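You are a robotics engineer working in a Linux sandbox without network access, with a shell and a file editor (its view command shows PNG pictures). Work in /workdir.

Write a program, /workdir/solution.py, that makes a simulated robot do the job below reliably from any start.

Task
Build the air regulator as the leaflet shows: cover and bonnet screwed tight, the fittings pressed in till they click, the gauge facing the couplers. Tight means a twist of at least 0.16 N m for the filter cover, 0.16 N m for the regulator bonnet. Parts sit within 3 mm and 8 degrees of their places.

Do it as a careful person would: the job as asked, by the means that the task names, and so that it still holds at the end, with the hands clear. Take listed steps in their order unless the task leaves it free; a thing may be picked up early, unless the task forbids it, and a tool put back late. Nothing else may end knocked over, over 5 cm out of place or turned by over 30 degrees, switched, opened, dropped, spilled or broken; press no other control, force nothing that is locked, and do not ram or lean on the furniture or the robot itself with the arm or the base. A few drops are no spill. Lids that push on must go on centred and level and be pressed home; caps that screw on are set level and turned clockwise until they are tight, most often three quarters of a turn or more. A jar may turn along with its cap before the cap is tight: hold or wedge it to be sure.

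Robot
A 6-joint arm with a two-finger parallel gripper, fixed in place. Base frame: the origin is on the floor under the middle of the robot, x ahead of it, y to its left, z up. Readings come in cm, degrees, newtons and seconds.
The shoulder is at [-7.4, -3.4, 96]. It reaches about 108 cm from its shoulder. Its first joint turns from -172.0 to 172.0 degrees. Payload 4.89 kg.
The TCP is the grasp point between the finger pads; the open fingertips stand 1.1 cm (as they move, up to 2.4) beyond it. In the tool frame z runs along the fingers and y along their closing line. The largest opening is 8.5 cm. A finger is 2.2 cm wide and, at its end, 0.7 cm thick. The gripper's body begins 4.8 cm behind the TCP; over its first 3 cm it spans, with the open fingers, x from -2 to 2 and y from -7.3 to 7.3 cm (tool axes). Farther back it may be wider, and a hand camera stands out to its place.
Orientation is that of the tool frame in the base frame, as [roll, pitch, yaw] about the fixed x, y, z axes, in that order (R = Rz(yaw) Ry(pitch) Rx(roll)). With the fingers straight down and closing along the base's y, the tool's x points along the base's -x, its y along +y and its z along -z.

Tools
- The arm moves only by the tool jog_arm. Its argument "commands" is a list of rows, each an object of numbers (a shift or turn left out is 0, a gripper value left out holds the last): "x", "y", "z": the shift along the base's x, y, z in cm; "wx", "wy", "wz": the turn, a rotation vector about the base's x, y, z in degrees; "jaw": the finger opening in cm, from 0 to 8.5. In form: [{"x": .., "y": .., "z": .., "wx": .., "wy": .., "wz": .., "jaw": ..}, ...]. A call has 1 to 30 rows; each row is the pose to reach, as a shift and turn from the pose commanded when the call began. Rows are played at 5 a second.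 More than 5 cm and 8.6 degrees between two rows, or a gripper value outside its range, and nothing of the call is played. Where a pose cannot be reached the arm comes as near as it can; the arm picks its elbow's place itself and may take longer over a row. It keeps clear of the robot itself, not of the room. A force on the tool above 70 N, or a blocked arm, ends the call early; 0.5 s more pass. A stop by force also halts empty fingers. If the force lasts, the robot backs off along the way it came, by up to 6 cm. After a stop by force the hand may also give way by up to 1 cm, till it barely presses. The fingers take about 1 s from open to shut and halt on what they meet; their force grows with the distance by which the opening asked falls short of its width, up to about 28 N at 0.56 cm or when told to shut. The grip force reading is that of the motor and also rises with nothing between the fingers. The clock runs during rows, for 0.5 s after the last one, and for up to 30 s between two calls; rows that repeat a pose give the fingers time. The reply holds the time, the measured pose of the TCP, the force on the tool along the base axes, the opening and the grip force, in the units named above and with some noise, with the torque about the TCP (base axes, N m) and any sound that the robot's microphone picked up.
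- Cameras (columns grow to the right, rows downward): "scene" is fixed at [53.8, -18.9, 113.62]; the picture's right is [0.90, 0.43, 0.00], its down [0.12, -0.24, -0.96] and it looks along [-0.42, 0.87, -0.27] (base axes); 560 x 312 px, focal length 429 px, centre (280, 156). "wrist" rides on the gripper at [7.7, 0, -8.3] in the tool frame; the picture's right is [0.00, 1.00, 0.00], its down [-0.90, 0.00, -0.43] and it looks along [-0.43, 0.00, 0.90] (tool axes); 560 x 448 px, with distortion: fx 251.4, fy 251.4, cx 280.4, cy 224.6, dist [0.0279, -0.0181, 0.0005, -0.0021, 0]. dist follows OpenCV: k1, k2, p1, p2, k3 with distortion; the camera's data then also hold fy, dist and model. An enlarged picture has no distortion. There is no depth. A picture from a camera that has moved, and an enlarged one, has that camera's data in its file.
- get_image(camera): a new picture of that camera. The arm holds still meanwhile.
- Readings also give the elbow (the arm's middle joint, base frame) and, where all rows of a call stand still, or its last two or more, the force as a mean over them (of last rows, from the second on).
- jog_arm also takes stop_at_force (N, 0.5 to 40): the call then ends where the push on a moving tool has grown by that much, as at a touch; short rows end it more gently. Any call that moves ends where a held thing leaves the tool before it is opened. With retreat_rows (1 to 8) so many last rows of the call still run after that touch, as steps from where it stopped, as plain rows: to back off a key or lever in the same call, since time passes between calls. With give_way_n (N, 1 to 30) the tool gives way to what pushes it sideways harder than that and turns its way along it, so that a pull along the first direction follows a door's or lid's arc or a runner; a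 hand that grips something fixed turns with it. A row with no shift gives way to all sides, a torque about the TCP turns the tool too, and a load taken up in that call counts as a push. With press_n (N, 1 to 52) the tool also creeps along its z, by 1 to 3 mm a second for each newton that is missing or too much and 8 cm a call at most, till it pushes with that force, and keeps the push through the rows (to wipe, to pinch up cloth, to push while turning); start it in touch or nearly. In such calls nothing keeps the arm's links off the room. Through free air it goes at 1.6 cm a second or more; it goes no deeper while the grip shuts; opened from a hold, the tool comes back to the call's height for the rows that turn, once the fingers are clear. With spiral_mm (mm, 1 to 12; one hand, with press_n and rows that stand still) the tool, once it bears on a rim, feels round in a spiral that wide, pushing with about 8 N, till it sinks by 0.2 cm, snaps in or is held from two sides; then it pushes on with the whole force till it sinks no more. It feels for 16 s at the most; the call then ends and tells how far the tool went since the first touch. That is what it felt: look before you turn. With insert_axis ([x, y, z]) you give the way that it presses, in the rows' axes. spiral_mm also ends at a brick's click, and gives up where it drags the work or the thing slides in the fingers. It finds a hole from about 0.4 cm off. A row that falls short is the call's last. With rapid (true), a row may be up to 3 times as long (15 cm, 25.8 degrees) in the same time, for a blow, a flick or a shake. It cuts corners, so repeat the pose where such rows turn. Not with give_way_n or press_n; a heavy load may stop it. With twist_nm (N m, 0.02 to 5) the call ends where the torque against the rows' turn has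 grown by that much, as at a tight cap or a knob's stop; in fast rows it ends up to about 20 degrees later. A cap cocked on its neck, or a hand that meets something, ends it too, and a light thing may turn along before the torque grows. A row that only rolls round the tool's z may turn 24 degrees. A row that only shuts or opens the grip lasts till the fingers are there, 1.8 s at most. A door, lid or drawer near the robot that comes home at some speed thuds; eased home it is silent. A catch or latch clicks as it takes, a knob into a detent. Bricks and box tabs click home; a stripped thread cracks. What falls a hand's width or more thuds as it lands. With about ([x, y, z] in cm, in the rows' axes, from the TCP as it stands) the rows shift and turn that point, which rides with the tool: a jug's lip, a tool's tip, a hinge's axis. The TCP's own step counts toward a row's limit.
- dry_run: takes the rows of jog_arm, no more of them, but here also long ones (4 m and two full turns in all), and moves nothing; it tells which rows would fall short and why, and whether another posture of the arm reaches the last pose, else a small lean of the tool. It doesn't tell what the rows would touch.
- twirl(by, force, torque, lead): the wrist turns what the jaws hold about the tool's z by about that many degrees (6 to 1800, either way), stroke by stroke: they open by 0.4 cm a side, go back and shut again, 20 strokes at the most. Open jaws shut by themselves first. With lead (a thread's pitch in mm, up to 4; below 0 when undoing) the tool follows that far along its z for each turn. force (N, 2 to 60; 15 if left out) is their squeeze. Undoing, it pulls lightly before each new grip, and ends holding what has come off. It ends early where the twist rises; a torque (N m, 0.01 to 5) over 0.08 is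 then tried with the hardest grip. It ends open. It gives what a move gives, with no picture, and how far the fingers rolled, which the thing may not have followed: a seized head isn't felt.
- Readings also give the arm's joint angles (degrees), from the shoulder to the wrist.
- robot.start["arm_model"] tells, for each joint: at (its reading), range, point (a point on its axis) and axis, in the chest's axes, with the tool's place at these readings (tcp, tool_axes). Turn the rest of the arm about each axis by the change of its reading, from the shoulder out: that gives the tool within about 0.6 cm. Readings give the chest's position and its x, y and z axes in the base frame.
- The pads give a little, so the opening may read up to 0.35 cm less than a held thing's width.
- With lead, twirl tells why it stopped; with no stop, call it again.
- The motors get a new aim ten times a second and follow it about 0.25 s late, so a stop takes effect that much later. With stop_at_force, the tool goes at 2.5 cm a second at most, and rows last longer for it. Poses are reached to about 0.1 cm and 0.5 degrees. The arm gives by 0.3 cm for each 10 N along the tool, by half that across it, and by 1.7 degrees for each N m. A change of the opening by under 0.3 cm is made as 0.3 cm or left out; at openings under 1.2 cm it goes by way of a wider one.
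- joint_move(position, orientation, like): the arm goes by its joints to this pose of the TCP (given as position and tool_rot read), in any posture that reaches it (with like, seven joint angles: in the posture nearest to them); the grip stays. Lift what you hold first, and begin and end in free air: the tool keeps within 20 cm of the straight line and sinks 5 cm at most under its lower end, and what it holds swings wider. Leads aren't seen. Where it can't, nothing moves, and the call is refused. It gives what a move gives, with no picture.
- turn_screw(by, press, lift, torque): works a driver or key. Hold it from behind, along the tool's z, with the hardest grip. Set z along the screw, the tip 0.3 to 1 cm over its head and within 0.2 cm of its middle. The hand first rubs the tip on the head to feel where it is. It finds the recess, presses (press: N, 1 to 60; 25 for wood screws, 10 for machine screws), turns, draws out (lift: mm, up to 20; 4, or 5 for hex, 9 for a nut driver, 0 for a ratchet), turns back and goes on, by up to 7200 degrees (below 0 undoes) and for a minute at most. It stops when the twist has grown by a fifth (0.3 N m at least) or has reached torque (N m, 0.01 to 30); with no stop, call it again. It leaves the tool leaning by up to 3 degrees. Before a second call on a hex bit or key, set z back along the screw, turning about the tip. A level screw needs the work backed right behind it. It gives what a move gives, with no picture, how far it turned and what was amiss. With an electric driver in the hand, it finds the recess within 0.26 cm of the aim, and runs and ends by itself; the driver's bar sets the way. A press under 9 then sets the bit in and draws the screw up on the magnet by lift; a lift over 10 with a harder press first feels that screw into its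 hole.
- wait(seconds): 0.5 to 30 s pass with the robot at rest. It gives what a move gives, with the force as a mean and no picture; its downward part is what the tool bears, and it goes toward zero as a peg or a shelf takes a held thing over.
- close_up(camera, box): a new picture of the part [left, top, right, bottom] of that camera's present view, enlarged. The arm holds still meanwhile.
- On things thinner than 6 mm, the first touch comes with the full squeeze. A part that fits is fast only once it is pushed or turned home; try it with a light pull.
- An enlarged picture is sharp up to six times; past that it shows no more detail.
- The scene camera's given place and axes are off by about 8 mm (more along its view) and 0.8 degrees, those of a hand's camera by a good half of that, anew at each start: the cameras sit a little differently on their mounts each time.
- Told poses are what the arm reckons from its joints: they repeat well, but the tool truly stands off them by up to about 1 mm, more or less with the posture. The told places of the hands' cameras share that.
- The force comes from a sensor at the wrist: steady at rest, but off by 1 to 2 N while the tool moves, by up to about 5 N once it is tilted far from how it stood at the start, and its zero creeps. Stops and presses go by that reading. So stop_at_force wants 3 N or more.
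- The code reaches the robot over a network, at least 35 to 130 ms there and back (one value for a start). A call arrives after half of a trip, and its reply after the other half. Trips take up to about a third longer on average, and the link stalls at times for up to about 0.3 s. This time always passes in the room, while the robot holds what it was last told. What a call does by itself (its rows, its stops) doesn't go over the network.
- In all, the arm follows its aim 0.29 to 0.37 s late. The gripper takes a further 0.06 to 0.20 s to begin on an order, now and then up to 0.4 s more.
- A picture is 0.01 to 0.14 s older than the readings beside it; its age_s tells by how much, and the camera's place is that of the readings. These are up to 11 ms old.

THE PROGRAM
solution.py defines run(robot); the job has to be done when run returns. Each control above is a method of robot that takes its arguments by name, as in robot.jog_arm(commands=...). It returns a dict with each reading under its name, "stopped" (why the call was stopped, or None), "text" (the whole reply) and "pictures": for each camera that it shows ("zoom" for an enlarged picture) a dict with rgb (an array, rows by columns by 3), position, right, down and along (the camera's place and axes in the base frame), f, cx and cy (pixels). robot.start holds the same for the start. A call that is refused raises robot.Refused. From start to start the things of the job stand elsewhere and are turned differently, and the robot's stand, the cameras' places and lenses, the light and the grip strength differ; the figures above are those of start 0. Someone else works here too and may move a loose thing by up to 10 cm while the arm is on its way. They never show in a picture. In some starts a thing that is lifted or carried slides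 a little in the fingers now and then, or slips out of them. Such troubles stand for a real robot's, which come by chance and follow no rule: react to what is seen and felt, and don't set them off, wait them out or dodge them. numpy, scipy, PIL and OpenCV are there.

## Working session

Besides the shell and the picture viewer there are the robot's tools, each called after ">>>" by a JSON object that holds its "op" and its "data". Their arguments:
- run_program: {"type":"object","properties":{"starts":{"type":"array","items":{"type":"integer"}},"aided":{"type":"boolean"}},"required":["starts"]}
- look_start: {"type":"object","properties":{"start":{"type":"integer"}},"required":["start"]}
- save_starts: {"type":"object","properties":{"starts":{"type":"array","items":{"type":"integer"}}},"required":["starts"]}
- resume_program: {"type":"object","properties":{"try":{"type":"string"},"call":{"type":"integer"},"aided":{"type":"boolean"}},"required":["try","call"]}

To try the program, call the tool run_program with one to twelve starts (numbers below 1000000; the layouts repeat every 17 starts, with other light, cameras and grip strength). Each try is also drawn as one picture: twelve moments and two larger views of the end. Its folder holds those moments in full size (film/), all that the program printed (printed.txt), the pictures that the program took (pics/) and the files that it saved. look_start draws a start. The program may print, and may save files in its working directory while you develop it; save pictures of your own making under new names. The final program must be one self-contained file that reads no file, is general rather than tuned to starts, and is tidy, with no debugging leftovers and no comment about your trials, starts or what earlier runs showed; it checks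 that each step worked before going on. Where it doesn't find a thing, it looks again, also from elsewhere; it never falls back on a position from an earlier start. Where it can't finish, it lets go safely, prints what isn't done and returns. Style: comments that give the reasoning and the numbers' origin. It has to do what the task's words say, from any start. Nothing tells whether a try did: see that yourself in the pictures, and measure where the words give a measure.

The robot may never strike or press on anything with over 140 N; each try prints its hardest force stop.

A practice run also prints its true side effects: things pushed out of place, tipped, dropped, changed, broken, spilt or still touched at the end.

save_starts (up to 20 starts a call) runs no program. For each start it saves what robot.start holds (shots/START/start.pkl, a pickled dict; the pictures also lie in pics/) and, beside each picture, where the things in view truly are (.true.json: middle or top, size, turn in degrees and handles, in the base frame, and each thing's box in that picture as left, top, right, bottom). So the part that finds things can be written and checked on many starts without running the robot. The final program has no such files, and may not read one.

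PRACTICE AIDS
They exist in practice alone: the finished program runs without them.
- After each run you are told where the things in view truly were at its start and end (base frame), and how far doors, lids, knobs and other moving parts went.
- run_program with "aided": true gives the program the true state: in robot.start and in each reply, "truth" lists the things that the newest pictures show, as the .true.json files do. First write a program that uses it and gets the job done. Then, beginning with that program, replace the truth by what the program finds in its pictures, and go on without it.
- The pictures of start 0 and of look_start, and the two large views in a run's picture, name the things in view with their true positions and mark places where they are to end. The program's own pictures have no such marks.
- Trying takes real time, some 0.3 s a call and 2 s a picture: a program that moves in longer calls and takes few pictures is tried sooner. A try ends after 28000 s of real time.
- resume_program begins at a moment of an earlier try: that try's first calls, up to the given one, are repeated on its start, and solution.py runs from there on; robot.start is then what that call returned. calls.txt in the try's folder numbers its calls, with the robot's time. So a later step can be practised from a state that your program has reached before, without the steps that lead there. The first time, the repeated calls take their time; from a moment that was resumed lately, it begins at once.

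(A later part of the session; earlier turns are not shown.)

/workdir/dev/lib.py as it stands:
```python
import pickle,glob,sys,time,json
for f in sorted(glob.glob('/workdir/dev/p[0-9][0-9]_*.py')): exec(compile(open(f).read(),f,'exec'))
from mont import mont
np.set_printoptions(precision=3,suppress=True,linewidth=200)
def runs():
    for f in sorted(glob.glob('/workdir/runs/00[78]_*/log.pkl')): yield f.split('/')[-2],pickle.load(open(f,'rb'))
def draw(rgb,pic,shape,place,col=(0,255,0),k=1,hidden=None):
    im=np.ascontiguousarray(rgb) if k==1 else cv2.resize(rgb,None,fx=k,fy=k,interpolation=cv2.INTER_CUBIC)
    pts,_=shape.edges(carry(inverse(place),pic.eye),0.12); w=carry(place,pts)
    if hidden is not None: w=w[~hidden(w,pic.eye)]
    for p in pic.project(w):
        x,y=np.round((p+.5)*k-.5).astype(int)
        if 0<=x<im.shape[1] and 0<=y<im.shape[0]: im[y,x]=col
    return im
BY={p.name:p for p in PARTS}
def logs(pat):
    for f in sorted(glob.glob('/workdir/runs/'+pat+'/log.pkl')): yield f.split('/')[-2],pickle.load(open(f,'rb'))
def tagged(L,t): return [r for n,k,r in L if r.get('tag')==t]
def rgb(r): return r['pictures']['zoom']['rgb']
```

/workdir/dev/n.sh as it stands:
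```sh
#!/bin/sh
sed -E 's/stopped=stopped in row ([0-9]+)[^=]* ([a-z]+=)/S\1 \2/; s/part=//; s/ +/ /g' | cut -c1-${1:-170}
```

```bash
cd /workdir/dev; ./n.sh 200 < ../runs/033_start57/notes.txt | sed -n 12,60p
```

```text
 53 96 hover filter cover score=0.67 distance=0.06 angle=0.21 place=@[18.77, 50.94, 76.12] z[0.65, -0.76, 0.0] TRUE [20.4, 48.9, 76.1] yaw -49.0 tilt 90 err [0.1, 0.03, 0.02]
 56 103 closed gap=4.20 width=4.20 force=[1.9, -1.8, 1.4]
 59 107 block q=0.59 found=True shift=[-0.08, 0.02, 0.0] turn=0.05
 60 107 grip filter cover q=0.90 n=122 TRUE [36.4, 60.0, 85.4] yaw 173.0 tilt 2
 60 107 slid tip=[-0.05, 0.01, 0.05] angle=0.98
 62 110 ** Trouble: TEST drop of the filter cover 
 70 123 block q=0.62 found=True shift=[0.09, -0.03, 0.0] turn=0.05
 70 123 measure filter cover q=0.12 score=0.07 off=[-0.05, -0.41, 1.41] tilt=0.20 yaw=-0.00 TRUE [57.3, 57.7, 76.1] yaw -30.0 tilt 90
 70 123 perched filter cover score=0.79 place=@[56.15, 55.39, 76.04] z[0.51, 0.86, -0.02] TRUE [57.3, 57.7, 76.1] yaw -30.0 tilt 90 err [0.2, -0.03, -0.12]
 74 137 plan filter cover picks=136 score=2.52 lean=25 bite=1.98 place=@[56.08, 55.35, 76.04] z[0.5, 0.87, -0.02]
 76 142 hover filter cover score=0.81 distance=0.05 angle=0.22 place=@[56.02, 55.38, 76.04] z[0.5, 0.87, -0.02] TRUE [57.3, 57.7, 76.1] yaw -30.0 tilt 90 err [0.05, -0.03, -0.12]
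 79 148 closed gap=4.15 width=4.20 force=[0.2, -0.2, 0.7]
 82 155 block q=0.57 found=True shift=[0.04, -0.02, 0.0] turn=1.32
 83 155 grip filter cover q=0.44 n=200 TRUE [35.7, 59.8, 85.6] yaw 23.0 tilt 18
 83 155 grip anew score=0.67
 83 155 slid tip=[-0.16, -0.01, 0.48] angle=3.64
 85 157 block q=0.55 found=True shift=[0.0, 0.06, 0.0] turn=0.72
 86 157 grip filter cover q=0.99 n=243 TRUE [36.5, 60.1, 86.2] yaw 11.0 tilt 15
 86 157 slid tip=[-0.0, -0.0, -0.0] angle=0.00
 88 161 lowered filter cover S10 height=4.22 force=[0.9, -2.7, 2.4]
 91 163 block q=0.56 found=True shift=[-0.02, -0.01, 0.0] turn=0.01
 92 163 grip filter cover q=0.98 n=243 TRUE [36.5, 60.0, 86.1] yaw 12.0 tilt 15
 92 163 slid tip=[0.0, 0.0, -0.0] angle=0.00
 94 167 lowered filter cover S9 height=4.26 force=[1.0, -2.6, 2.5]
 95 168 ** Trouble: the filter cover does not go into its port 
104 186 plan filter cover picks=59 score=-inf lean=None bite=None place=@[54.98, 54.35, 76.12] z[0.52, 0.85, 0.0]
104 186 detour score=3.18 width=5.30 lean=0
106 201 hover filter cover score=0.70 distance=0.03 angle=0.19 place=@[54.96, 54.34, 76.12] z[0.52, 0.85, 0.0] TRUE [56.3, 56.7, 76.1] yaw 148.0 tilt 90 err [0.04, -0.1, 0.02]
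109 207 closed gap=5.28 width=5.30 force=[0.1, -0.1, 0.9]
118 221 plan filter cover picks=753 score=3.13 lean=45 bite=3.06 place=@[52.86, 59.06, 76.12] z[-0.5, 0.87, 0.0]
120 227 hover filter cover score=0.60 distance=0.08 angle=0.36 place=@[52.8, 59.04, 76.12] z[-0.51, 0.86, 0.0] TRUE [51.4, 61.4, 76.1] yaw -150.0 tilt 90 err [0.06, -0.08, 0.02]
123 234 closed gap=4.15 width=4.20 force=[-0.9, 0.2, 0.4]
126 239 block q=0.59 found=True shift=[-0.04, 0.02, 0.0] turn=0.06
127 239 grip filter cover q=0.92 n=113 TRUE [36.3, 60.0, 85.5] yaw -29.0 tilt 4
127 239 slid tip=[-0.05, 0.0, 0.04] angle=3.33
129 240 block q=0.59 found=True shift=[0.02, 0.05, 0.0] turn=0.24
130 240 grip filter cover q=0.91 n=113 TRUE [36.4, 60.1, 85.6] yaw -29.0 tilt 1
130 240 slid tip=[0.01, -0.0, -0.0] angle=0.00
133 249 lowered filter cover S2 height=0.71 force=[-2.1, -2.8, 2.1]
139 260 block q=0.63 found=True shift=[-0.03, -0.11, 0.0] turn=0.34
139 260 measure filter cover q=0.70 score=0.82 off=[-0.08, -0.08, 0.23] tilt=0.56 yaw=-20.22 TRUE [36.3, 60.0, 79.9] yaw -29.0 tilt 0
142 268 closed gap=4.15 width=4.20 force=[-2.4, 0.7, 0.4]
143 311 twirl rolled=600.00 stopped=None force=[-0.1, 0.1, 0.1] gap=6.15
144 362 twirl rolled=471.00 stopped=the twist at the wrist rose to the torque asked for force=[-0.2, 0.2, 0.0] gap=6.15
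149 368 block q=0.66 found=True shift=[-0.61, -0.42, 0.0] turn=4.63
149 368 measure filter cover q=0.64 score=0.78 off=[-0.02, -0.03, -0.18] tilt=0.73 yaw=-20.22 TRUE [36.2, 59.9, 79.5] yaw -26.0 tilt 0
149 368 ** Fitted: filter cover 
153 373 plan valve plunger picks=1434 score=3.05 lean=0 bite=1.55 place=@[25.74, 54.81, 74.02] z[0.0, 0.0, 1.0]
155 379 hover valve plunger score=0.73 distance=0.06 angle=0.00 place=@[25.7, 54.85, 74.02] z[0.0, 0.0, 1.0] TRUE [25.6, 54.9, 76.5] yaw -56.0 tilt 0 err [0.1, -0.05, 0.02]
```

```bash
cd /workdir/dev; python final.py; wc -l ../solution.py; grep -n -i -E "note\(|truth|pickle|open\(|start [0-9]|trial|run[s]? showed|TEST" ../solution.py | head; python -m py_compile ../solution.py && cp ../solution.py v2final.py; diff v1.py ../solution.py
```

```text
unused local edges eye
unused local edges spacing
never read: ['run']
undefined: set()
2245 lines
2245 ../solution.py
902:    """A test for the points that these solids hide from an eye."""
553c553
<     Lathe([(0, 0, "black"), (1.97, 0, "black"), (2.1, 0.13, "black"), (2.1, 2.2, "black"), (1.85, 2.2, "white"),
---
>     Lathe([(0, 0, "black"), (1.97, 0, "black"), (2.1, 0.13, "black"), (2.1, 2.2, "black"), (1.92, 2.2, "white"),
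1053c1053,1054
<     """Fit a resting part to the pictures that show it. Returns its pose and its score."""
---
>     """Fit a resting part to the pictures that show it. Returns its pose, its score, and the share
>     of its outline that was found."""
1062c1063,1068
<     return place, rate(pictures, part, place, quality, hidden, alone)
---
>     return place, rate(pictures, part, place, quality, hidden, alone), quality
> 
> 
> def clues(part):
>     """The materials by which a part is looked for. With its dial up, the gauge shows little of its case."""
>     return [part.colour] + ["white"] * (part is GAUGE)
1107,1108c1113,1114
<         rough = [guess for picture in pictures
<                  for guess in guesses(picture, part, part.colour, part.rests, scene.table, hidden)]
---
>         rough = [guess for picture, material in itertools.product(pictures, clues(part))
>                  for guess in guesses(picture, part, material, part.rests, scene.table, hidden)]
1110c1116
<             place, score = settle(pictures, part, start, 0.5, hidden, scene.table)
---
>             place, score, _ = settle(pictures, part, start, 0.5, hidden, scene.table)
1116c1122
<             place, score = settle(pictures, part, known, 0.4, hidden, scene.table)
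---
>             place, score, _ = settle(pictures, part, known, 0.4, hidden, scene.table)
1137,1138c1143
<     material = "brass" if part is NIPPLE else part.colour
<     for picture in pictures:
---
>     for picture, material in itertools.product(pictures, ["brass"] if part is NIPPLE else clues(part)):
1244c1249
<         self.stops = []  # the tool poses at which something has held the arm up
---
>         self.stops = []  # the tool poses at which a step has failed
1247,1248c1252,1253
<         """Which tool poses lie within reach with so many degrees to spare, and not where the arm
<         has twice been held up."""
---
>         """Which tool poses lie within reach with so many degrees to spare, and not where a step
>         has failed twice."""
1860a1866
>             hand.stops.append(tool)
1871c1877
<         found, score = settle([picture], part, place, 0.4, self.hiders(part), self.scene.table)
---
>         found, _, quality = settle([picture], part, place, 0.4, self.hiders(part), self.scene.table)
1873,1874c1879,1881
<         # In the hand's shadow the colours are poor, but bare wood scores next to nothing.
<         if score < 0.35 or distance > 0.45 or angle > 7:
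---
>         # In the hand's shadow colours tell little, so the outline decides.
>         if quality < 0.4 or distance > 0.45 or angle > 7:
>             hand.stops.append(grasp.tool)
```

>>> {"op": "run_program", "data": {"starts": [60]}}

```text
start 60: the program ran to its end; ended at 789 s after 341 calls; force stops 0; side effects: none; picture: runs/034_start60/film.png
truly, at the start (base frame, cm): filter element middle [17.7, 80.2, 76.0], turned -97.0 degrees; valve plunger middle [52.3, 45.3, 76.5], turned -38.0 degrees; coil spring middle [37.4, 74.1, 75.5], turned 52.0 degrees; hose nipple middle [30.5, 81.7, 74.9], turned -104.0 degrees; red coupler middle [8.4, 64.9, 75.1], turned 130.0 degrees; yellow coupler middle [26.9, 41.7, 75.1], turned 18.0 degrees; blue coupler middle [18.4, 49.3, 75.1], turned 47.0 degrees; safety valve middle [14.9, 55.9, 74.9], turned 131.0 degrees; pressure gauge middle [35.0, 38.6, 75.1], turned 157.0 degrees; filter cover middle [30.1, 71.5, 76.1], turned 165.0 degrees; regulator bonnet middle [44.5, 44.7, 75.9], turned 138.0 degrees; wooden stand middle [11.7, 71.8, 75.1], turned -45.0 degrees
truly, at the end (base frame, cm): hose nipple middle [21.0, 60.8, 77.9], turned 141.0 degrees; red coupler middle [23.9, 57.9, 78.0], turned 164.0 degrees; yellow coupler middle [26.8, 55.0, 78.0], turned -171.0 degrees; blue coupler middle [29.6, 52.1, 78.0], turned -160.0 degrees; safety valve middle [32.5, 49.2, 78.3], turned -44.0 degrees; pressure gauge middle [35.5, 53.5, 78.9], turned -45.0 degrees; filter cover middle [25.7, 63.5, 79.5], turned -37.0 degrees; regulator bonnet middle [30.6, 58.5, 80.0], turned -38.0 degrees; regulator block middle [29.0, 57.2, 75.9], turned -45.0 degrees; wooden stand middle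 [43.6, 33.9, 75.1], turned -62.0 degrees; leaflet middle [56.8, 80.1, 87.3], turned -45.0 degrees; wooden stand middle [11.7, 71.8, 75.1], turned -45.0 degrees
Fitted: filter element
Fitted: filter cover
Fitted: valve plunger
Fitted: coil spring
Fitted: regulator bonnet
Fitted: pressure gauge
Fitted: safety valve
Fitted: hose nipple
Fitted: blue coupler
Fitted: yellow coupler
Fitted: red coupler
The regulator is built.
```

```bash
cd /workdir; cmp solution.py dev/v2final.py && echo "solution.py is the final build"; ls runs | tail -4
```

```text
solution.py is the final build
033_start53
033_start55
033_start57
034_start60
```

View /workdir/runs/034_start60/film.png

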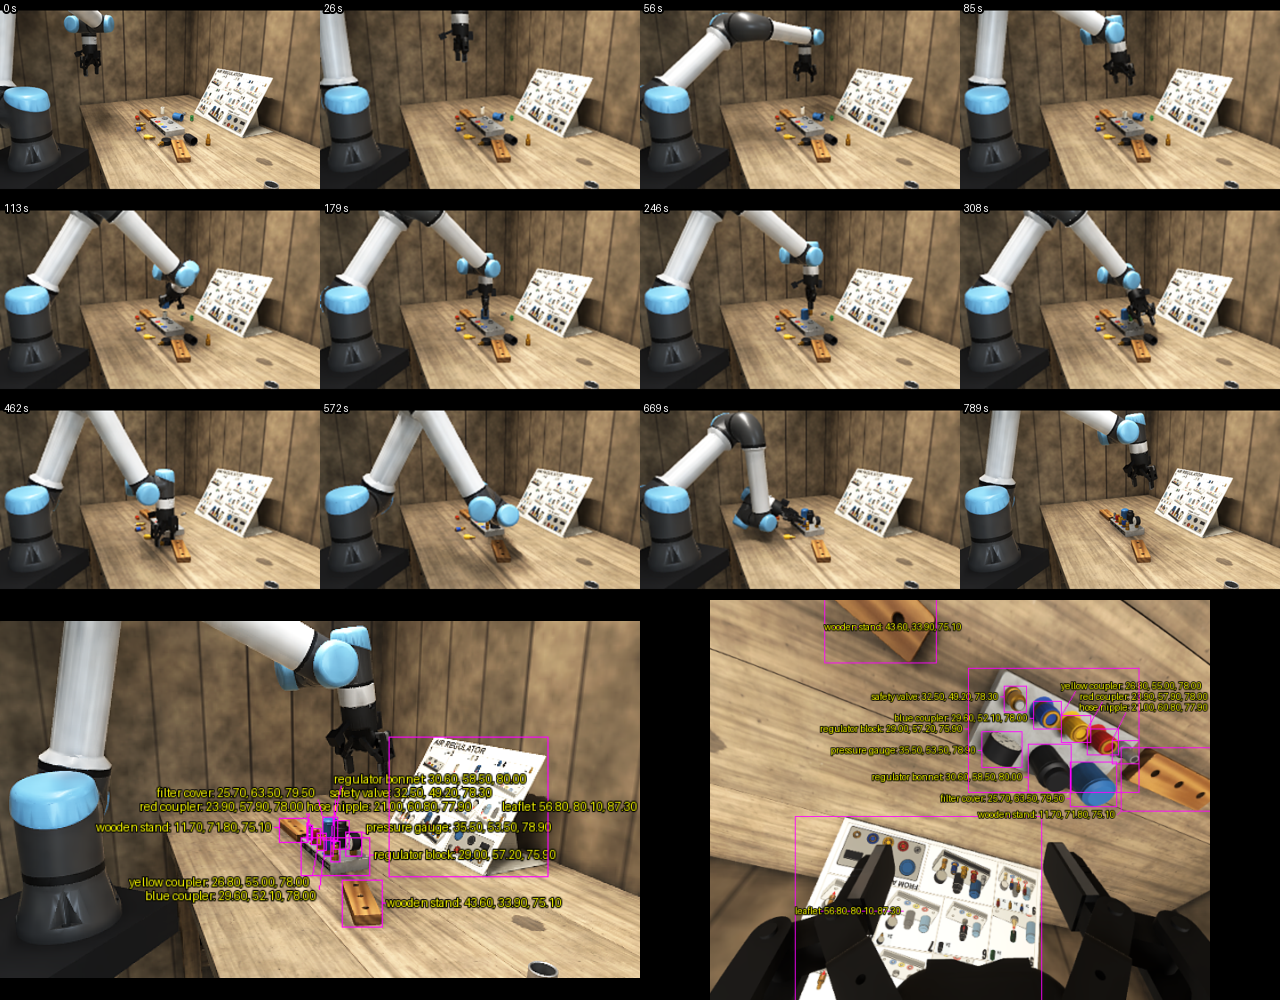

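>>> {"op": "run_program", "data": {"starts": [61,62,63,64,65,66,67,68,69,70,71]}}

```text
start 61: the program ran to its end; ended at 826 s after 355 calls; force stops 0; side effects: none; picture: runs/035_start61/film.png
truly, at the start (base frame, cm): filter element middle [34.6, 63.8, 76.0], turned 121.0 degrees; valve plunger middle [65.7, 41.9, 76.5], turned -22.0 degrees; coil spring middle [37.4, 72.5, 75.5], turned 109.0 degrees; hose nipple middle [31.2, 77.4, 74.9], turned 48.0 degrees; red coupler middle [10.6, 49.9, 75.1], turned -167.0 degrees; yellow coupler middle [21.8, 47.5, 75.1], turned -158.0 degrees; blue coupler middle [23.7, 40.5, 75.1], turned -173.0 degrees; safety valve middle [25.1, 36.8, 74.9], turned 145.0 degrees; pressure gauge middle [42.0, 57.6, 75.1], turned -169.0 degrees; filter cover middle [16.1, 56.1, 76.1], turned -120.0 degrees; regulator bonnet middle [52.7, 47.0, 75.9], turned -116.0 degrees; wooden stand middle [11.7, 71.8, 75.1], turned -45.0 degrees; regulator block middle [29.0, 57.3, 75.9], turned -45.0 degrees
truly, at the end (base frame, cm): hose nipple middle [21.1, 60.8, 77.9], turned 171.0 degrees; red coupler middle [24.0, 57.9, 78.0], turned 165.0 degrees; yellow coupler middle [26.8, 55.0, 78.0], turned -140.0 degrees; blue coupler middle [29.7, 52.1, 78.0], turned 178.0 degrees; safety valve middle [32.6, 49.2, 78.3], turned -66.0 degrees; pressure gauge middle [35.6, 53.6, 78.9], turned -45.0 degrees; filter cover middle [25.7, 63.5, 79.5], turned -132.0 degrees; regulator bonnet middle [30.7, 58.6, 80.0], turned -111.0 degrees; wooden stand middle [43.5, 40.0, 75.1], turned -45.0 degrees; regulator block middle [29.0, 57.2, 75.9], turned -45.0 degrees; leaflet middle [53.0, 80.8, 87.3], turned -49.0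 degrees; wooden stand middle [11.7, 71.8, 75.1], turned -45.0 degrees
Fitted: filter element
Fitted: filter cover
Fitted: valve plunger
Fitted: coil spring
Fitted: regulator bonnet
Fitted: pressure gauge
Fitted: safety valve
Fitted: hose nipple
Fitted: blue coupler
Fitted: yellow coupler
Fitted: red coupler
The regulator is built.

start 62: the program ran to its end; ended at 1083 s after 450 calls; force stops 0; side effects: none; picture: runs/035_start62/film.png
truly, at the start (base frame, cm): filter element middle [3.5, 77.1, 76.0], turned 85.0 degrees; valve plunger middle [28.8, 79.9, 76.5], turned 136.0 degrees; coil spring middle [44.0, 60.9, 75.5], turned 55.0 degrees; hose nipple middle [9.3, 91.8, 74.9], turned 84.0 degrees; red coupler middle [5.7, 56.7, 75.1], turned 22.0 degrees; yellow coupler middle [39.4, 66.5, 75.1], turned -28.0 degrees; blue coupler middle [52.3, 37.6, 75.1], turned -96.0 degrees; safety valve middle [22.6, 40.3, 74.9], turned -36.0 degrees; pressure gauge middle [17.1, 60.1, 75.1], turned 65.0 degrees; filter cover middle [-0.8, 61.7, 76.1], turned -179.0 degrees; regulator bonnet middle [60.4, 65.4, 75.9], turned -27.0 degrees; regulator block middle [29.0, 64.3, 75.9], turned -45.0 degrees; wooden stand middle [43.5, 47.0, 75.1], turned -45.0 degrees
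truly, at the end (base frame, cm): hose nipple middle [20.9, 68.0, 77.9], turned 145.0 degrees; red coupler middle [23.7, 65.0, 78.0], turned 174.0 degrees; yellow coupler middle [26.4, 62.0, 78.0], turned -166.0 degrees; blue coupler middle [29.2, 59.0, 78.0], turned -153.0 degrees; safety valve middle [32.0, 56.0, 78.3], turned -46.0 degrees; pressure gauge middle [35.1, 60.2, 78.9], turned -47.0 degrees; filter cover middle [25.7, 70.5, 79.5], turned -9.0 degrees; regulator bonnet middle [30.4, 65.4, 80.0], turned -13.0 degrees; wooden stand middle [43.5, 47.0, 75.1], turned -45.0 degrees; regulator block middle [28.7, 64.1, 75.9], turned -47.0 degrees; leaflet middle [40.3, 90.1, 87.3], turned -47.0 degrees; wooden stand middle [11.7, 78.8, 75.1], turned -45.0 degrees
Fitted: filter element
Fitted: filter cover
Fitted: valve plunger
Fitted: coil spring
Fitted: regulator bonnet
Fitted: pressure gauge
Fitted: safety valve
Trouble: the hose nipple does not come to lie well
Fitted: hose nipple
Fitted: blue coupler
Fitted: yellow coupler
Fitted: red coupler
The regulator is built.

start 63: the program ran to its end; ended at 804 s after 342 calls; force stops 0; side effects: none; picture: runs/035_start63/film.png
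truly, at the start (base frame, cm): filter element middle [36.0, 72.9, 76.0], turned -107.0 degrees; valve plunger middle [36.0, 34.0, 76.5], turned -14.0 degrees; coil spring middle [33.5, 26.2, 75.5], turned 19.0 degrees; hose nipple middle [6.1, 76.8, 74.9], turned 147.0 degrees; red coupler middle [18.5, 55.9, 75.1], turned -39.0 degrees; yellow coupler middle [40.8, 61.9, 75.1], turned 117.0 degrees; blue coupler middle [56.0, 54.4, 75.1], turned 124.0 degrees; safety valve middle [60.0, 34.5, 74.9], turned 126.0 degrees; pressure gauge middle [51.4, 23.4, 75.1], turned 101.0 degrees; filter cover middle [23.5, 41.4, 76.1], turned -16.0 degrees; regulator bonnet middle [66.8, 46.1, 75.9], turned -27.0 degrees; wooden stand middle [15.2, 68.2, 75.1], turned -45.0 degrees; regulator block middle [32.5, 53.7, 75.9], turned -45.0 degrees
truly, at the end (base frame, cm): hose nipple middle [24.6, 57.5, 77.9], turned 136.0 degrees; red coupler middle [27.5, 54.6, 78.0], turned -138.0 degrees; yellow coupler middle [30.4, 51.7, 78.0], turned -157.0 degrees; blue coupler middle [33.3, 48.8, 78.0], turned -156.0 degrees; safety valve middle [36.2, 45.9, 78.3], turned -43.0 degrees; pressure gauge middle [39.2, 50.2, 78.9], turned -45.0 degrees; filter cover middle [29.3, 60.2, 79.5], turned -78.0 degrees; regulator bonnet middle [34.2, 55.2, 80.0], turned 17.0 degrees; wooden stand middle [47.0, 36.4, 75.1], turned -45.0 degrees; regulator block middle [32.6, 53.9, 75.9], turned -45.0 degrees; leaflet middle [54.2, 79.5, 87.3], turned -44.0 degrees; wooden stand middle [15.2, 68.2, 75.1], turned -45.0 degrees
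Fitted: filter element
Fitted: filter cover
Fitted: valve plunger
Fitted: coil spring
Fitted: regulator bonnet
Fitted: pressure gauge
Fitted: safety valve
Fitted: hose nipple
Fitted: blue coupler
Fitted: yellow coupler
Fitted: red coupler
The regulator is built.

start 64: the program ran to its end; ended at 870 s after 374 calls; force stops 0; side effects: none; picture: runs/035_start64/film.png
truly, at the start (base frame, cm): filter element middle [40.1, 71.8, 76.0], turned -152.0 degrees; valve plunger middle [39.6, 62.2, 76.5], turned -32.0 degrees; coil spring middle [35.6, 37.1, 75.5], turned -50.0 degrees; hose nipple middle [19.0, 70.9, 74.9], turned -31.0 degrees; red coupler middle [20.3, 38.7, 75.1], turned 173.0 degrees; yellow coupler middle [7.8, 45.2, 75.1], turned 149.0 degrees; blue coupler middle [35.3, 20.3, 75.1], turned 73.0 degrees; safety valve middle [40.3, 28.5, 74.9], turned -96.0 degrees; pressure gauge middle [66.5, 30.0, 75.1], turned 40.0 degrees; filter cover middle [32.0, 86.1, 76.1], turned -1.0 degrees; regulator bonnet middle [59.1, 35.4, 75.9], turned -19.0 degrees; regulator block middle [36.1, 50.2, 75.9], turned -45.0 degrees; wooden stand middle [18.7, 64.7, 75.1], turned -45.0 degrees
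truly, at the end (base frame, cm): hose nipple middle [28.0, 53.8, 77.9], turned 91.0 degrees; red coupler middle [30.9, 50.9, 78.0], turned 164.0 degrees; yellow coupler middle [33.8, 48.0, 78.0], turned -161.0 degrees; blue coupler middle [36.7, 45.1, 78.0], turned -149.0 degrees; safety valve middle [39.7, 42.2, 78.3], turned -53.0 degrees; pressure gauge middle [42.6, 46.6, 78.9], turned -45.0 degrees; filter cover middle [32.7, 56.5, 79.5], turned 166.0 degrees; regulator bonnet middle [37.7, 51.5, 80.0], turned -32.0 degrees; wooden stand middle [50.6, 32.9, 75.1], turned -45.0 degrees; regulator block middle [36.0, 50.2, 75.9], turned -45.0 degrees; leaflet middle [60.1, 73.9, 87.3], turned -45.0 degrees; wooden stand middle [18.7, 64.7, 75.1], turned -45.0 degrees
Fitted: filter element
Fitted: filter cover
Fitted: valve plunger
Fitted: coil spring
Fitted: regulator bonnet
Fitted: pressure gauge
Fitted: safety valve
Fitted: hose nipple
Fitted: blue coupler
Fitted: yellow coupler
Fitted: red coupler
The regulator is built.

start 65: the program ran to its end; ended at 841 s after 357 calls; force stops 0; side effects: none; picture: runs/035_start65/film.png
truly, at the start (base frame, cm): filter element middle [41.1, 80.0, 76.0], turned 118.0 degrees; valve plunger middle [60.8, 51.7, 76.5], turned -20.0 degrees; coil spring middle [63.7, 45.3, 75.5], turned 29.0 degrees; hose nipple middle [10.5, 77.7, 74.9], turned -119.0 degrees; red coupler middle [41.6, 71.5, 75.1], turned 42.0 degrees; yellow coupler middle [26.3, 47.9, 75.1], turned 50.0 degrees; blue coupler middle [45.6, 32.3, 75.1], turned -50.0 degrees; safety valve middle [46.6, 69.4, 74.9], turned 167.0 degrees; pressure gauge middle [36.4, 46.9, 75.1], turned -37.0 degrees; filter cover middle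 [28.0, 83.0, 76.1], turned -94.0 degrees; regulator bonnet middle [56.4, 58.0, 75.9], turned -26.0 degrees; regulator block middle [36.1, 64.3, 75.9], turned -45.0 degrees; wooden stand middle [50.6, 47.0, 75.1], turned -45.0 degrees; wooden stand middle [18.7, 78.8, 75.1], turned -45.0 degrees
truly, at the end (base frame, cm): hose nipple middle [28.0, 68.0, 77.9], turned 139.0 degrees; red coupler middle [30.9, 65.1, 78.0], turned 175.0 degrees; yellow coupler middle [33.8, 62.2, 78.0], turned -161.0 degrees; blue coupler middle [36.7, 59.3, 78.0], turned -161.0 degrees; safety valve middle [39.6, 56.4, 78.3], turned -34.0 degrees; pressure gauge middle [42.6, 60.7, 78.9], turned -45.0 degrees; filter cover middle [32.7, 70.7, 79.5], turned -153.0 degrees; regulator bonnet middle [37.7, 65.7, 80.0], turned -53.0 degrees; wooden stand middle [50.6, 47.0, 75.1], turned -45.0 degrees; regulator block middle [36.0, 64.4, 75.9], turned -45.0 degrees; leaflet middle [61.9, 83.1, 87.3], turned -37.0 degrees; wooden stand middle [18.7, 78.8, 75.1], turned -45.0 degrees
Fitted: filter element
Fitted: filter cover
Fitted: valve plunger
Fitted: coil spring
Fitted: regulator bonnet
Fitted: pressure gauge
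Fitted: safety valve
Fitted: hose nipple
Fitted: blue coupler
Fitted: yellow coupler
Fitted: red coupler
The regulator is built.

start 66: the program ran to its end; ended at 867 s after 372 calls; force stops 0; side effects: none; picture: runs/035_start66/film.png
truly, at the start (base frame, cm): filter element middle [48.0, 83.1, 76.0], turned -54.0 degrees; valve plunger middle [61.7, 53.2, 76.5], turned 146.0 degrees; coil spring middle [72.3, 56.4, 75.5], turned -2.0 degrees; hose nipple middle [8.6, 79.7, 74.9], turned -93.0 degrees; red coupler middle [35.5, 87.5, 75.1], turned 16.0 degrees; yellow coupler middle [37.0, 51.2, 75.1], turned 55.0 degrees; blue coupler middle [60.7, 62.0, 75.1], turned -15.0 degrees; safety valve middle [40.8, 79.5, 74.9], turned 81.0 degrees; pressure gauge middle [54.5, 68.7, 75.1], turned -135.0 degrees; filter cover middle [3.8, 82.3, 76.1], turned -104.0 degrees; regulator bonnet middle [71.9, 45.9, 75.9], turned 137.0 degrees; wooden stand middle [54.1, 50.6, 75.1], turned -45.0 degrees; regulator block middle [39.6, 67.9, 75.9], turned -45.0 degrees
truly, at the end (base frame, cm): hose nipple middle [31.6, 71.5, 77.9], turned -154.0 degrees; red coupler middle [34.5, 68.6, 78.0], turned 167.0 degrees; yellow coupler middle [37.4, 65.7, 78.0], turned -161.0 degrees; blue coupler middle [40.2, 62.8, 78.0], turned -160.0 degrees; safety valve middle [43.1, 59.8, 78.3], turned -43.0 degrees; pressure gauge middle [46.1, 64.2, 78.9], turned -46.0 degrees; filter cover middle [36.3, 74.2, 79.5], turned -10.0 degrees; regulator bonnet middle [41.2, 69.2, 80.0], turned -38.0 degrees; wooden stand middle [54.1, 50.6, 75.1], turned -45.0 degrees; regulator block middle [39.6, 67.8, 75.9], turned -45.0 degrees; leaflet middle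 [71.1, 84.5, 87.3], turned -51.0 degrees; wooden stand middle [16.3, 80.8, 75.1], turned -26.0 degrees
Fitted: filter element
Fitted: filter cover
Fitted: valve plunger
Fitted: coil spring
Fitted: regulator bonnet
Fitted: pressure gauge
Fitted: safety valve
Fitted: hose nipple
Fitted: blue coupler
Fitted: yellow coupler
Fitted: red coupler
The regulator is built.

start 67: the program ran to its end; ended at 758 s after 329 calls; force stops 0; side effects: none; picture: runs/035_start67/film.png
truly, at the start (base frame, cm): filter element middle [45.7, 69.0, 76.0], turned 144.0 degrees; valve plunger middle [20.1, 50.4, 76.5], turned 146.0 degrees; coil spring middle [32.1, 75.1, 75.5], turned -93.0 degrees; red coupler middle [7.2, 71.7, 75.1], turned 17.0 degrees; yellow coupler middle [27.7, 83.7, 75.1], turned -17.0 degrees; blue coupler middle [61.9, 60.7, 75.1], turned -57.0 degrees; safety valve middle [45.2, 58.3, 74.9], turned 167.0 degrees; pressure gauge middle [47.4, 36.3, 75.1], turned -39.0 degrees; filter cover middle [16.8, 61.4, 76.1], turned -74.0 degrees; regulator bonnet middle [51.9, 63.3, 75.9], turned -127.0 degrees; wooden stand middle [40.0, 50.6, 75.1], turned -45.0 degrees; regulator block middle [25.5, 67.9, 75.9], turned -45.0 degrees
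truly, at the end (base frame, cm): hose nipple middle [17.5, 71.8, 77.9], turned 151.0 degrees; red coupler middle [20.4, 68.8, 78.0], turned -141.0 degrees; yellow coupler middle [23.2, 65.8, 78.0], turned -151.0 degrees; blue coupler middle [26.0, 62.9, 78.0], turned -150.0 degrees; safety valve middle [28.9, 59.9, 78.3], turned -48.0 degrees; pressure gauge middle [31.9, 64.2, 78.9], turned -46.0 degrees; filter cover middle [22.3, 74.4, 79.5], turned -149.0 degrees; regulator bonnet middle [27.1, 69.3, 80.0], turned -110.0 degrees; regulator block middle [25.4, 68.0, 75.9], turned -46.0 degrees; wooden stand middle [40.0, 50.6, 75.1], turned -45.0 degrees; leaflet middle [49.4, 92.1, 87.3], turned -43.0 degrees; wooden stand middle [8.1, 82.4, 75.1], turned -45.0 degrees
Fitted: filter element
Fitted: filter cover
Fitted: valve plunger
Fitted: coil spring
Fitted: regulator bonnet
Fitted: pressure gauge
Fitted: safety valve
Fitted: hose nipple
Fitted: blue coupler
Fitted: yellow coupler
Fitted: red coupler
The regulator is built.

start 68: the program ran to its end; ended at 863 s after 372 calls; force stops 0; side effects: none; picture: runs/035_start68/film.png
truly, at the start (base frame, cm): filter element middle [35.2, 72.1, 76.0], turned 110.0 degrees; valve plunger middle [32.9, 65.3, 76.5], turned 16.0 degrees; coil spring middle [41.6, 71.1, 75.5], turned -76.0 degrees; hose nipple middle [9.4, 70.8, 74.9], turned -164.0 degrees; red coupler middle [13.7, 76.9, 75.1], turned 119.0 degrees; yellow coupler middle [-0.3, 71.5, 75.1], turned 148.0 degrees; blue coupler middle [5.5, 58.8, 75.1], turned 26.0 degrees; safety valve middle [26.1, 73.7, 74.9], turned -106.0 degrees; pressure gauge middle [21.1, 48.5, 75.1], turned -109.0 degrees; filter cover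 middle [22.7, 87.4, 76.1], turned 0.0 degrees; regulator bonnet middle [47.1, 54.2, 75.9], turned -6.0 degrees
truly, at the end (base frame, cm): hose nipple middle [13.9, 68.2, 77.9], turned 175.0 degrees; red coupler middle [16.6, 65.2, 78.0], turned 174.0 degrees; yellow coupler middle [19.4, 62.1, 78.0], turned -169.0 degrees; blue coupler middle [22.1, 59.1, 78.0], turned -152.0 degrees; safety valve middle [24.9, 56.1, 78.3], turned -51.0 degrees; pressure gauge middle [28.1, 60.3, 78.9], turned -48.0 degrees; filter cover middle [18.6, 70.7, 79.5], turned -7.0 degrees; regulator bonnet middle [23.4, 65.5, 80.0], turned -9.0 degrees; regulator block middle [21.7, 64.2, 75.9], turned -48.0 degrees; wooden stand middle [36.4, 47.0, 75.1], turned -45.0 degrees; leaflet middle [40.7, 91.4, 87.3], turned -45.0 degrees; wooden stand middle [4.6, 78.8, 75.1], turned -45.0 degrees
Fitted: filter element
Fitted: filter cover
Fitted: valve plunger
Fitted: coil spring
Fitted: regulator bonnet
Fitted: pressure gauge
Fitted: safety valve
Fitted: hose nipple
Fitted: blue coupler
Fitted: yellow coupler
Fitted: red coupler
The regulator is built.

start 69: the program ran to its end; ended at 812 s after 356 calls; force stops 0; side effects: none; picture: runs/035_start69/film.png
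truly, at the start (base frame, cm): filter element middle [44.8, 53.5, 76.0], turned 35.0 degrees; valve plunger middle [79.0, 7.5, 76.5], turned 119.0 degrees; coil spring middle [51.8, 4.2, 75.5], turned -79.0 degrees; hose nipple middle [64.3, 58.7, 74.9], turned -84.0 degrees; red coupler middle [74.1, 44.8, 75.1], turned 136.0 degrees; yellow coupler middle [71.1, 28.3, 75.1], turned -60.0 degrees; blue coupler middle [69.8, -4.6, 75.1], turned -92.0 degrees; safety valve middle [48.1, 10.8, 74.9], turned 153.0 degrees; pressure gauge middle [76.5, 17.3, 75.1], turned 111.0 degrees; filter cover middle [75.4, 36.5, 76.1], turned -116.0 degrees; regulator bonnet middle [45.7, -3.3, 75.9], turned 130.0 degrees; wooden stand middle [59.0, 47.5, 75.1], turned -90.0 degrees
truly, at the end (base frame, cm): hose nipple middle [57.8, 33.2, 77.9], turned 93.0 degrees; red coupler middle [57.9, 29.1, 78.0], turned 177.0 degrees; yellow coupler middle [57.9, 25.0, 78.0], turned 161.0 degrees; blue coupler middle [57.9, 20.9, 78.0], turned 146.0 degrees; safety valve middle [57.9, 16.8, 78.3], turned -91.0 degrees; pressure gauge middle [63.1, 17.9, 78.9], turned -90.0 degrees; filter cover middle [63.0, 31.9, 79.5], turned 123.0 degrees; regulator bonnet middle [63.1, 24.9, 80.0], turned -113.0 degrees; wooden stand middle [59.0, 2.5, 75.1], turned -90.0 degrees; regulator block middle [61.0, 25.1, 75.9], turned -90.0 degrees; leaflet middle [96.1, 21.0, 87.3], turned -95.0 degrees; wooden stand middle [59.0, 47.5, 75.1], turned -90.0 degrees
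Fitted: filter element
Fitted: filter cover
Fitted: valve plunger
Fitted: coil spring
Fitted: regulator bonnet
Fitted: pressure gauge
Fitted: safety valve
Fitted: hose nipple
Fitted: blue coupler
Fitted: yellow coupler
Fitted: red coupler
The regulator is built.

start 70: the program ran to its end; ended at 797 s after 343 calls; force stops 0; side effects: none; picture: runs/035_start70/film.png
truly, at the start (base frame, cm): filter element middle [64.9, 12.1, 76.0], turned -52.0 degrees; valve plunger middle [63.1, -14.3, 76.5], turned -80.0 degrees; coil spring middle [62.5, -5.3, 75.5], turned -115.0 degrees; hose nipple middle [71.9, 9.9, 74.9], turned 118.0 degrees; red coupler middle [55.1, 47.7, 75.1], turned -72.0 degrees; yellow coupler middle [42.2, 21.5, 75.1], turned 73.0 degrees; blue coupler middle [70.2, -0.5, 75.1], turned 86.0 degrees; safety valve middle [46.9, -1.8, 74.9], turned 44.0 degrees; pressure gauge middle [54.8, -27.3, 75.1], turned -88.0 degrees; filter cover middle [34.4, 32.3, 76.1], turned 146.0 degrees; regulator bonnet middle [72.3, -28.7, 75.9], turned -157.0 degrees; regulator block middle [56.0, 10.0, 75.9], turned -90.0 degrees; wooden stand middle [54.0, 32.5, 75.1], turned -90.0 degrees; wooden stand middle [54.0, -12.5, 75.1], turned -90.0 degrees; leaflet middle [88.6, -1.4, 87.3], turned -92.0 degrees
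truly, at the end (base frame, cm): hose nipple middle [52.9, 18.6, 77.9], turned -119.0 degrees; red coupler middle [52.8, 14.5, 78.0], turned 130.0 degrees; yellow coupler middle [52.7, 10.4, 78.0], turned 143.0 degrees; blue coupler middle [52.5, 6.3, 78.0], turned 141.0 degrees; safety valve middle [52.4, 2.2, 78.3], turned -110.0 degrees; pressure gauge middle [57.6, 3.1, 78.9], turned -91.0 degrees; filter cover middle [58.1, 17.1, 79.5], turned -105.0 degrees; regulator bonnet middle [57.8, 10.1, 80.0], turned -155.0 degrees; wooden stand middle [54.0, -12.5, 75.1], turned -90.0 degrees; regulator block middle [55.8, 10.4, 75.9], turned -92.0 degrees; leaflet middle [88.6, -1.4, 87.3], turned -92.0 degrees; wooden stand middle [54.0, 32.5, 75.1], turned -90.0 degrees
Fitted: filter element
Fitted: filter cover
Fitted: valve plunger
Fitted: coil spring
Fitted: regulator bonnet
Fitted: pressure gauge
Fitted: safety valve
Fitted: hose nipple
Fitted: blue coupler
Fitted: yellow coupler
Fitted: red coupler
The regulator is built.

start 71: the program ran to its end; ended at 838 s after 356 calls; force stops 0; side effects: none; picture: runs/035_start71/film.png
truly, at the start (base frame, cm): filter element middle [28.1, 97.2, 76.0], turned -69.0 degrees; valve plunger middle [36.6, 45.0, 76.5], turned -98.0 degrees; coil spring middle [37.8, 77.4, 75.5], turned 7.0 degrees; hose nipple middle [10.7, 66.1, 74.9], turned 21.0 degrees; red coupler middle [20.3, 89.1, 75.1], turned -117.0 degrees; yellow coupler middle [42.7, 63.6, 75.1], turned -116.0 degrees; blue coupler middle [49.6, 66.1, 75.1], turned 88.0 degrees; safety valve middle [66.5, 50.5, 74.9], turned -24.0 degrees; pressure gauge middle [53.6, 48.1, 75.1], turned 90.0 degrees; filter cover middle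 [29.5, 78.7, 76.1], turned 49.0 degrees; regulator bonnet middle [47.2, 56.3, 75.9], turned -20.0 degrees; wooden stand middle [43.5, 47.0, 75.1], turned -45.0 degrees; regulator block middle [29.0, 64.3, 75.9], turned -45.0 degrees
truly, at the end (base frame, cm): hose nipple middle [20.7, 68.9, 77.9], turned 131.0 degrees; red coupler middle [23.4, 65.8, 78.0], turned 170.0 degrees; yellow coupler middle [26.2, 62.7, 78.0], turned -149.0 degrees; blue coupler middle [28.9, 59.7, 78.0], turned -151.0 degrees; safety valve middle [31.6, 56.6, 78.3], turned -37.0 degrees; pressure gauge middle [34.8, 60.8, 78.9], turned -49.0 degrees; filter cover middle [25.5, 71.3, 79.5], turned -1.0 degrees; regulator bonnet middle [30.2, 66.0, 80.0], turned -19.0 degrees; regulator block middle [28.5, 64.8, 75.9], turned -49.0 degrees; wooden stand middle [43.5, 47.0, 75.1], turned -45.0 degrees; leaflet middle [55.1, 81.1, 87.3], turned -45.0 degrees; wooden stand middle [11.7, 78.8, 75.1], turned -45.0 degrees
Fitted: filter element
Fitted: filter cover
Fitted: valve plunger
Fitted: coil spring
Fitted: regulator bonnet
Fitted: pressure gauge
Fitted: safety valve
Fitted: hose nipple
Fitted: blue coupler
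Fitted: yellow coupler
Fitted: red coupler
The regulator is built.
```

```bash
cd /workdir; ls runs/035_start62; head -c 1500 runs/035_start62/calls.txt; echo; cat /tmp/l.py; cat dev/e23.py; cat dev/e19.py; ls runs/035_start62/pics | head -5; ls runs/035_start62/film
```

```text
calls.txt
film
film.png
pics
printed.txt
solution.py
1 2.8 s jog_arm
2 3.0 s close_up
3 6.8 s jog_arm
4 7.0 s close_up
5 10.7 s jog_arm
6 10.8 s close_up
7 14.6 s jog_arm
8 14.7 s close_up
9 18.4 s jog_arm
10 18.8 s close_up
11 21.1 s jog_arm
12 21.2 s close_up
13 23.5 s jog_arm
14 23.7 s close_up
15 26.9 s jog_arm
16 27.0 s close_up
17 29.9 s jog_arm
18 30.1 s close_up
19 32.2 s jog_arm
20 32.3 s close_up
21 35.7 s jog_arm
22 35.8 s close_up
23 38.9 s jog_arm
24 39.1 s close_up
25 41.8 s jog_arm
26 41.9 s close_up
27 57.0 s jog_arm
28 57.1 s close_up
29 59.3 s jog_arm
30 59.4 s close_up
31 66.8 s jog_arm
32 67.0 s close_up
33 68.1 s jog_arm
34 71.1 s jog_arm
35 73.0 s jog_arm
36 73.1 s close_up
37 76.2 s jog_arm
38 76.3 s close_up
39 76.6 s close_up
40 77.9 s jog_arm
41 81.7 s jog_arm
42 83.3 s jog_arm
43 84.9 s jog_arm
44 88.6 s jog_arm
45 88.7 s close_up
46 90.6 s jog_arm
47 90.8 s close_up
48 94.6 s jog_arm
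49 94.8 s close_up
50 96.6 s jog_arm
51 96.8 s close_up
52 103.0 s jog_arm
53 103.2 s close_up
54 104.3 s jog_arm
55 107.7 s jog_arm
56 109.5 s jog_arm
57 109.7 s close_up
58 115.5 s jog_arm
59 115.7 s close_up
60 116.0 s close_up
61 117.4 s jog_arm
62 117.6 s close_up
63 117.8 s close_up
64 119.0 s jog_arm
65 125.6 s jog_arm
66 128.1 s jog_arm
67 133.0 s jog_arm
68 134.9 s jog_arm
69 137.1 s jog_arm
70 143.0 s jog_arm
71 143.1 s close_up
72 145.0 s jog_arm
73 145.2 s close_up
74 148.2 s jog_arm
75 151.0 s jog_arm
76 153.0 s jog_arm
77 196.1 s twirl
78 249.0 s twirl
79 250.8 s jog_arm
80 252.9 s jog_arm
81 253.0 s close_
import pickle,sys,numpy as np
d=pickle.load(open(sys.argv[1]+'/log2.pkl','rb'))
for i in range(int(sys.argv[2]),int(sys.argv[3])):
    n,k,r=d['log'][i]
    print(i+1,n,{a:(len(b),b[-1]) if a=='commands' else b for a,b in k.items()}, r.get('position'), r.get('joint angles'), r.get('wrist_force'), r.get('stopped'))
from lib import *
run=sys.argv[1]; a,b=int(sys.argv[2]),int(sys.argv[3]); st=int(sys.argv[4]) if len(sys.argv)>4 else 1
calls=[int(l.split()[0]) for l in open('/workdir/runs/%s/calls.txt'%run) if 'close_up' in l]
fs=sorted(glob.glob('/workdir/runs/%s/pics/*zoom.png'%run))
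ims=[]
for c,f in list(zip(calls,fs)):
    if a<=c<=b:
        im=cv2.resize(cv2.imread(f),(260,208)); cv2.putText(im,'%d %s'%(c,f.split('/')[-1][:3]),(3,14),0,.5,(0,255,255),1); ims.append(im)
ims=ims[::st]; ims+=[0*ims[0]]*(-len(ims)%6)
cv2.imwrite('/tmp/b.png',np.vstack([np.hstack(ims[i:i+6]) for i in range(0,len(ims),6)]))
import pickle,sys,numpy as np
for run in sys.argv[1:]:
    d=pickle.load(open('/workdir/runs/%s/log2.pkl'%run,'rb')); last={}
    for i,(n,k,r) in enumerate(d['log']):
        for t in r.get('truth') or []:
            if t['name'] in('wooden stand','leaflet'):
                key=[k for k in last if k[0]==t['name'] and np.hypot(*(np.array(last[k][0][:2])-t['centre'][:2]))<12]
                key=key[0] if key else (t['name'],len(last))
                if key in last and last[key][:2]!=(t['centre'],t['yaw']): print(run,key,last[key],'->',t['centre'],t['yaw'],i+1)
                last[key]=(t['centre'],t['yaw'],i+1)
000_scene.json
000_scene.png
000_wrist.json
000_wrist.png
002_zoom.json
00_0s.png
01_27s.png
02_67s.png
03_95s.png
04_126s.png
05_196s.png
06_323s.png
07_470s.png
08_587s.png
09_726s.png
10_909s.png
11_1083s.png
```

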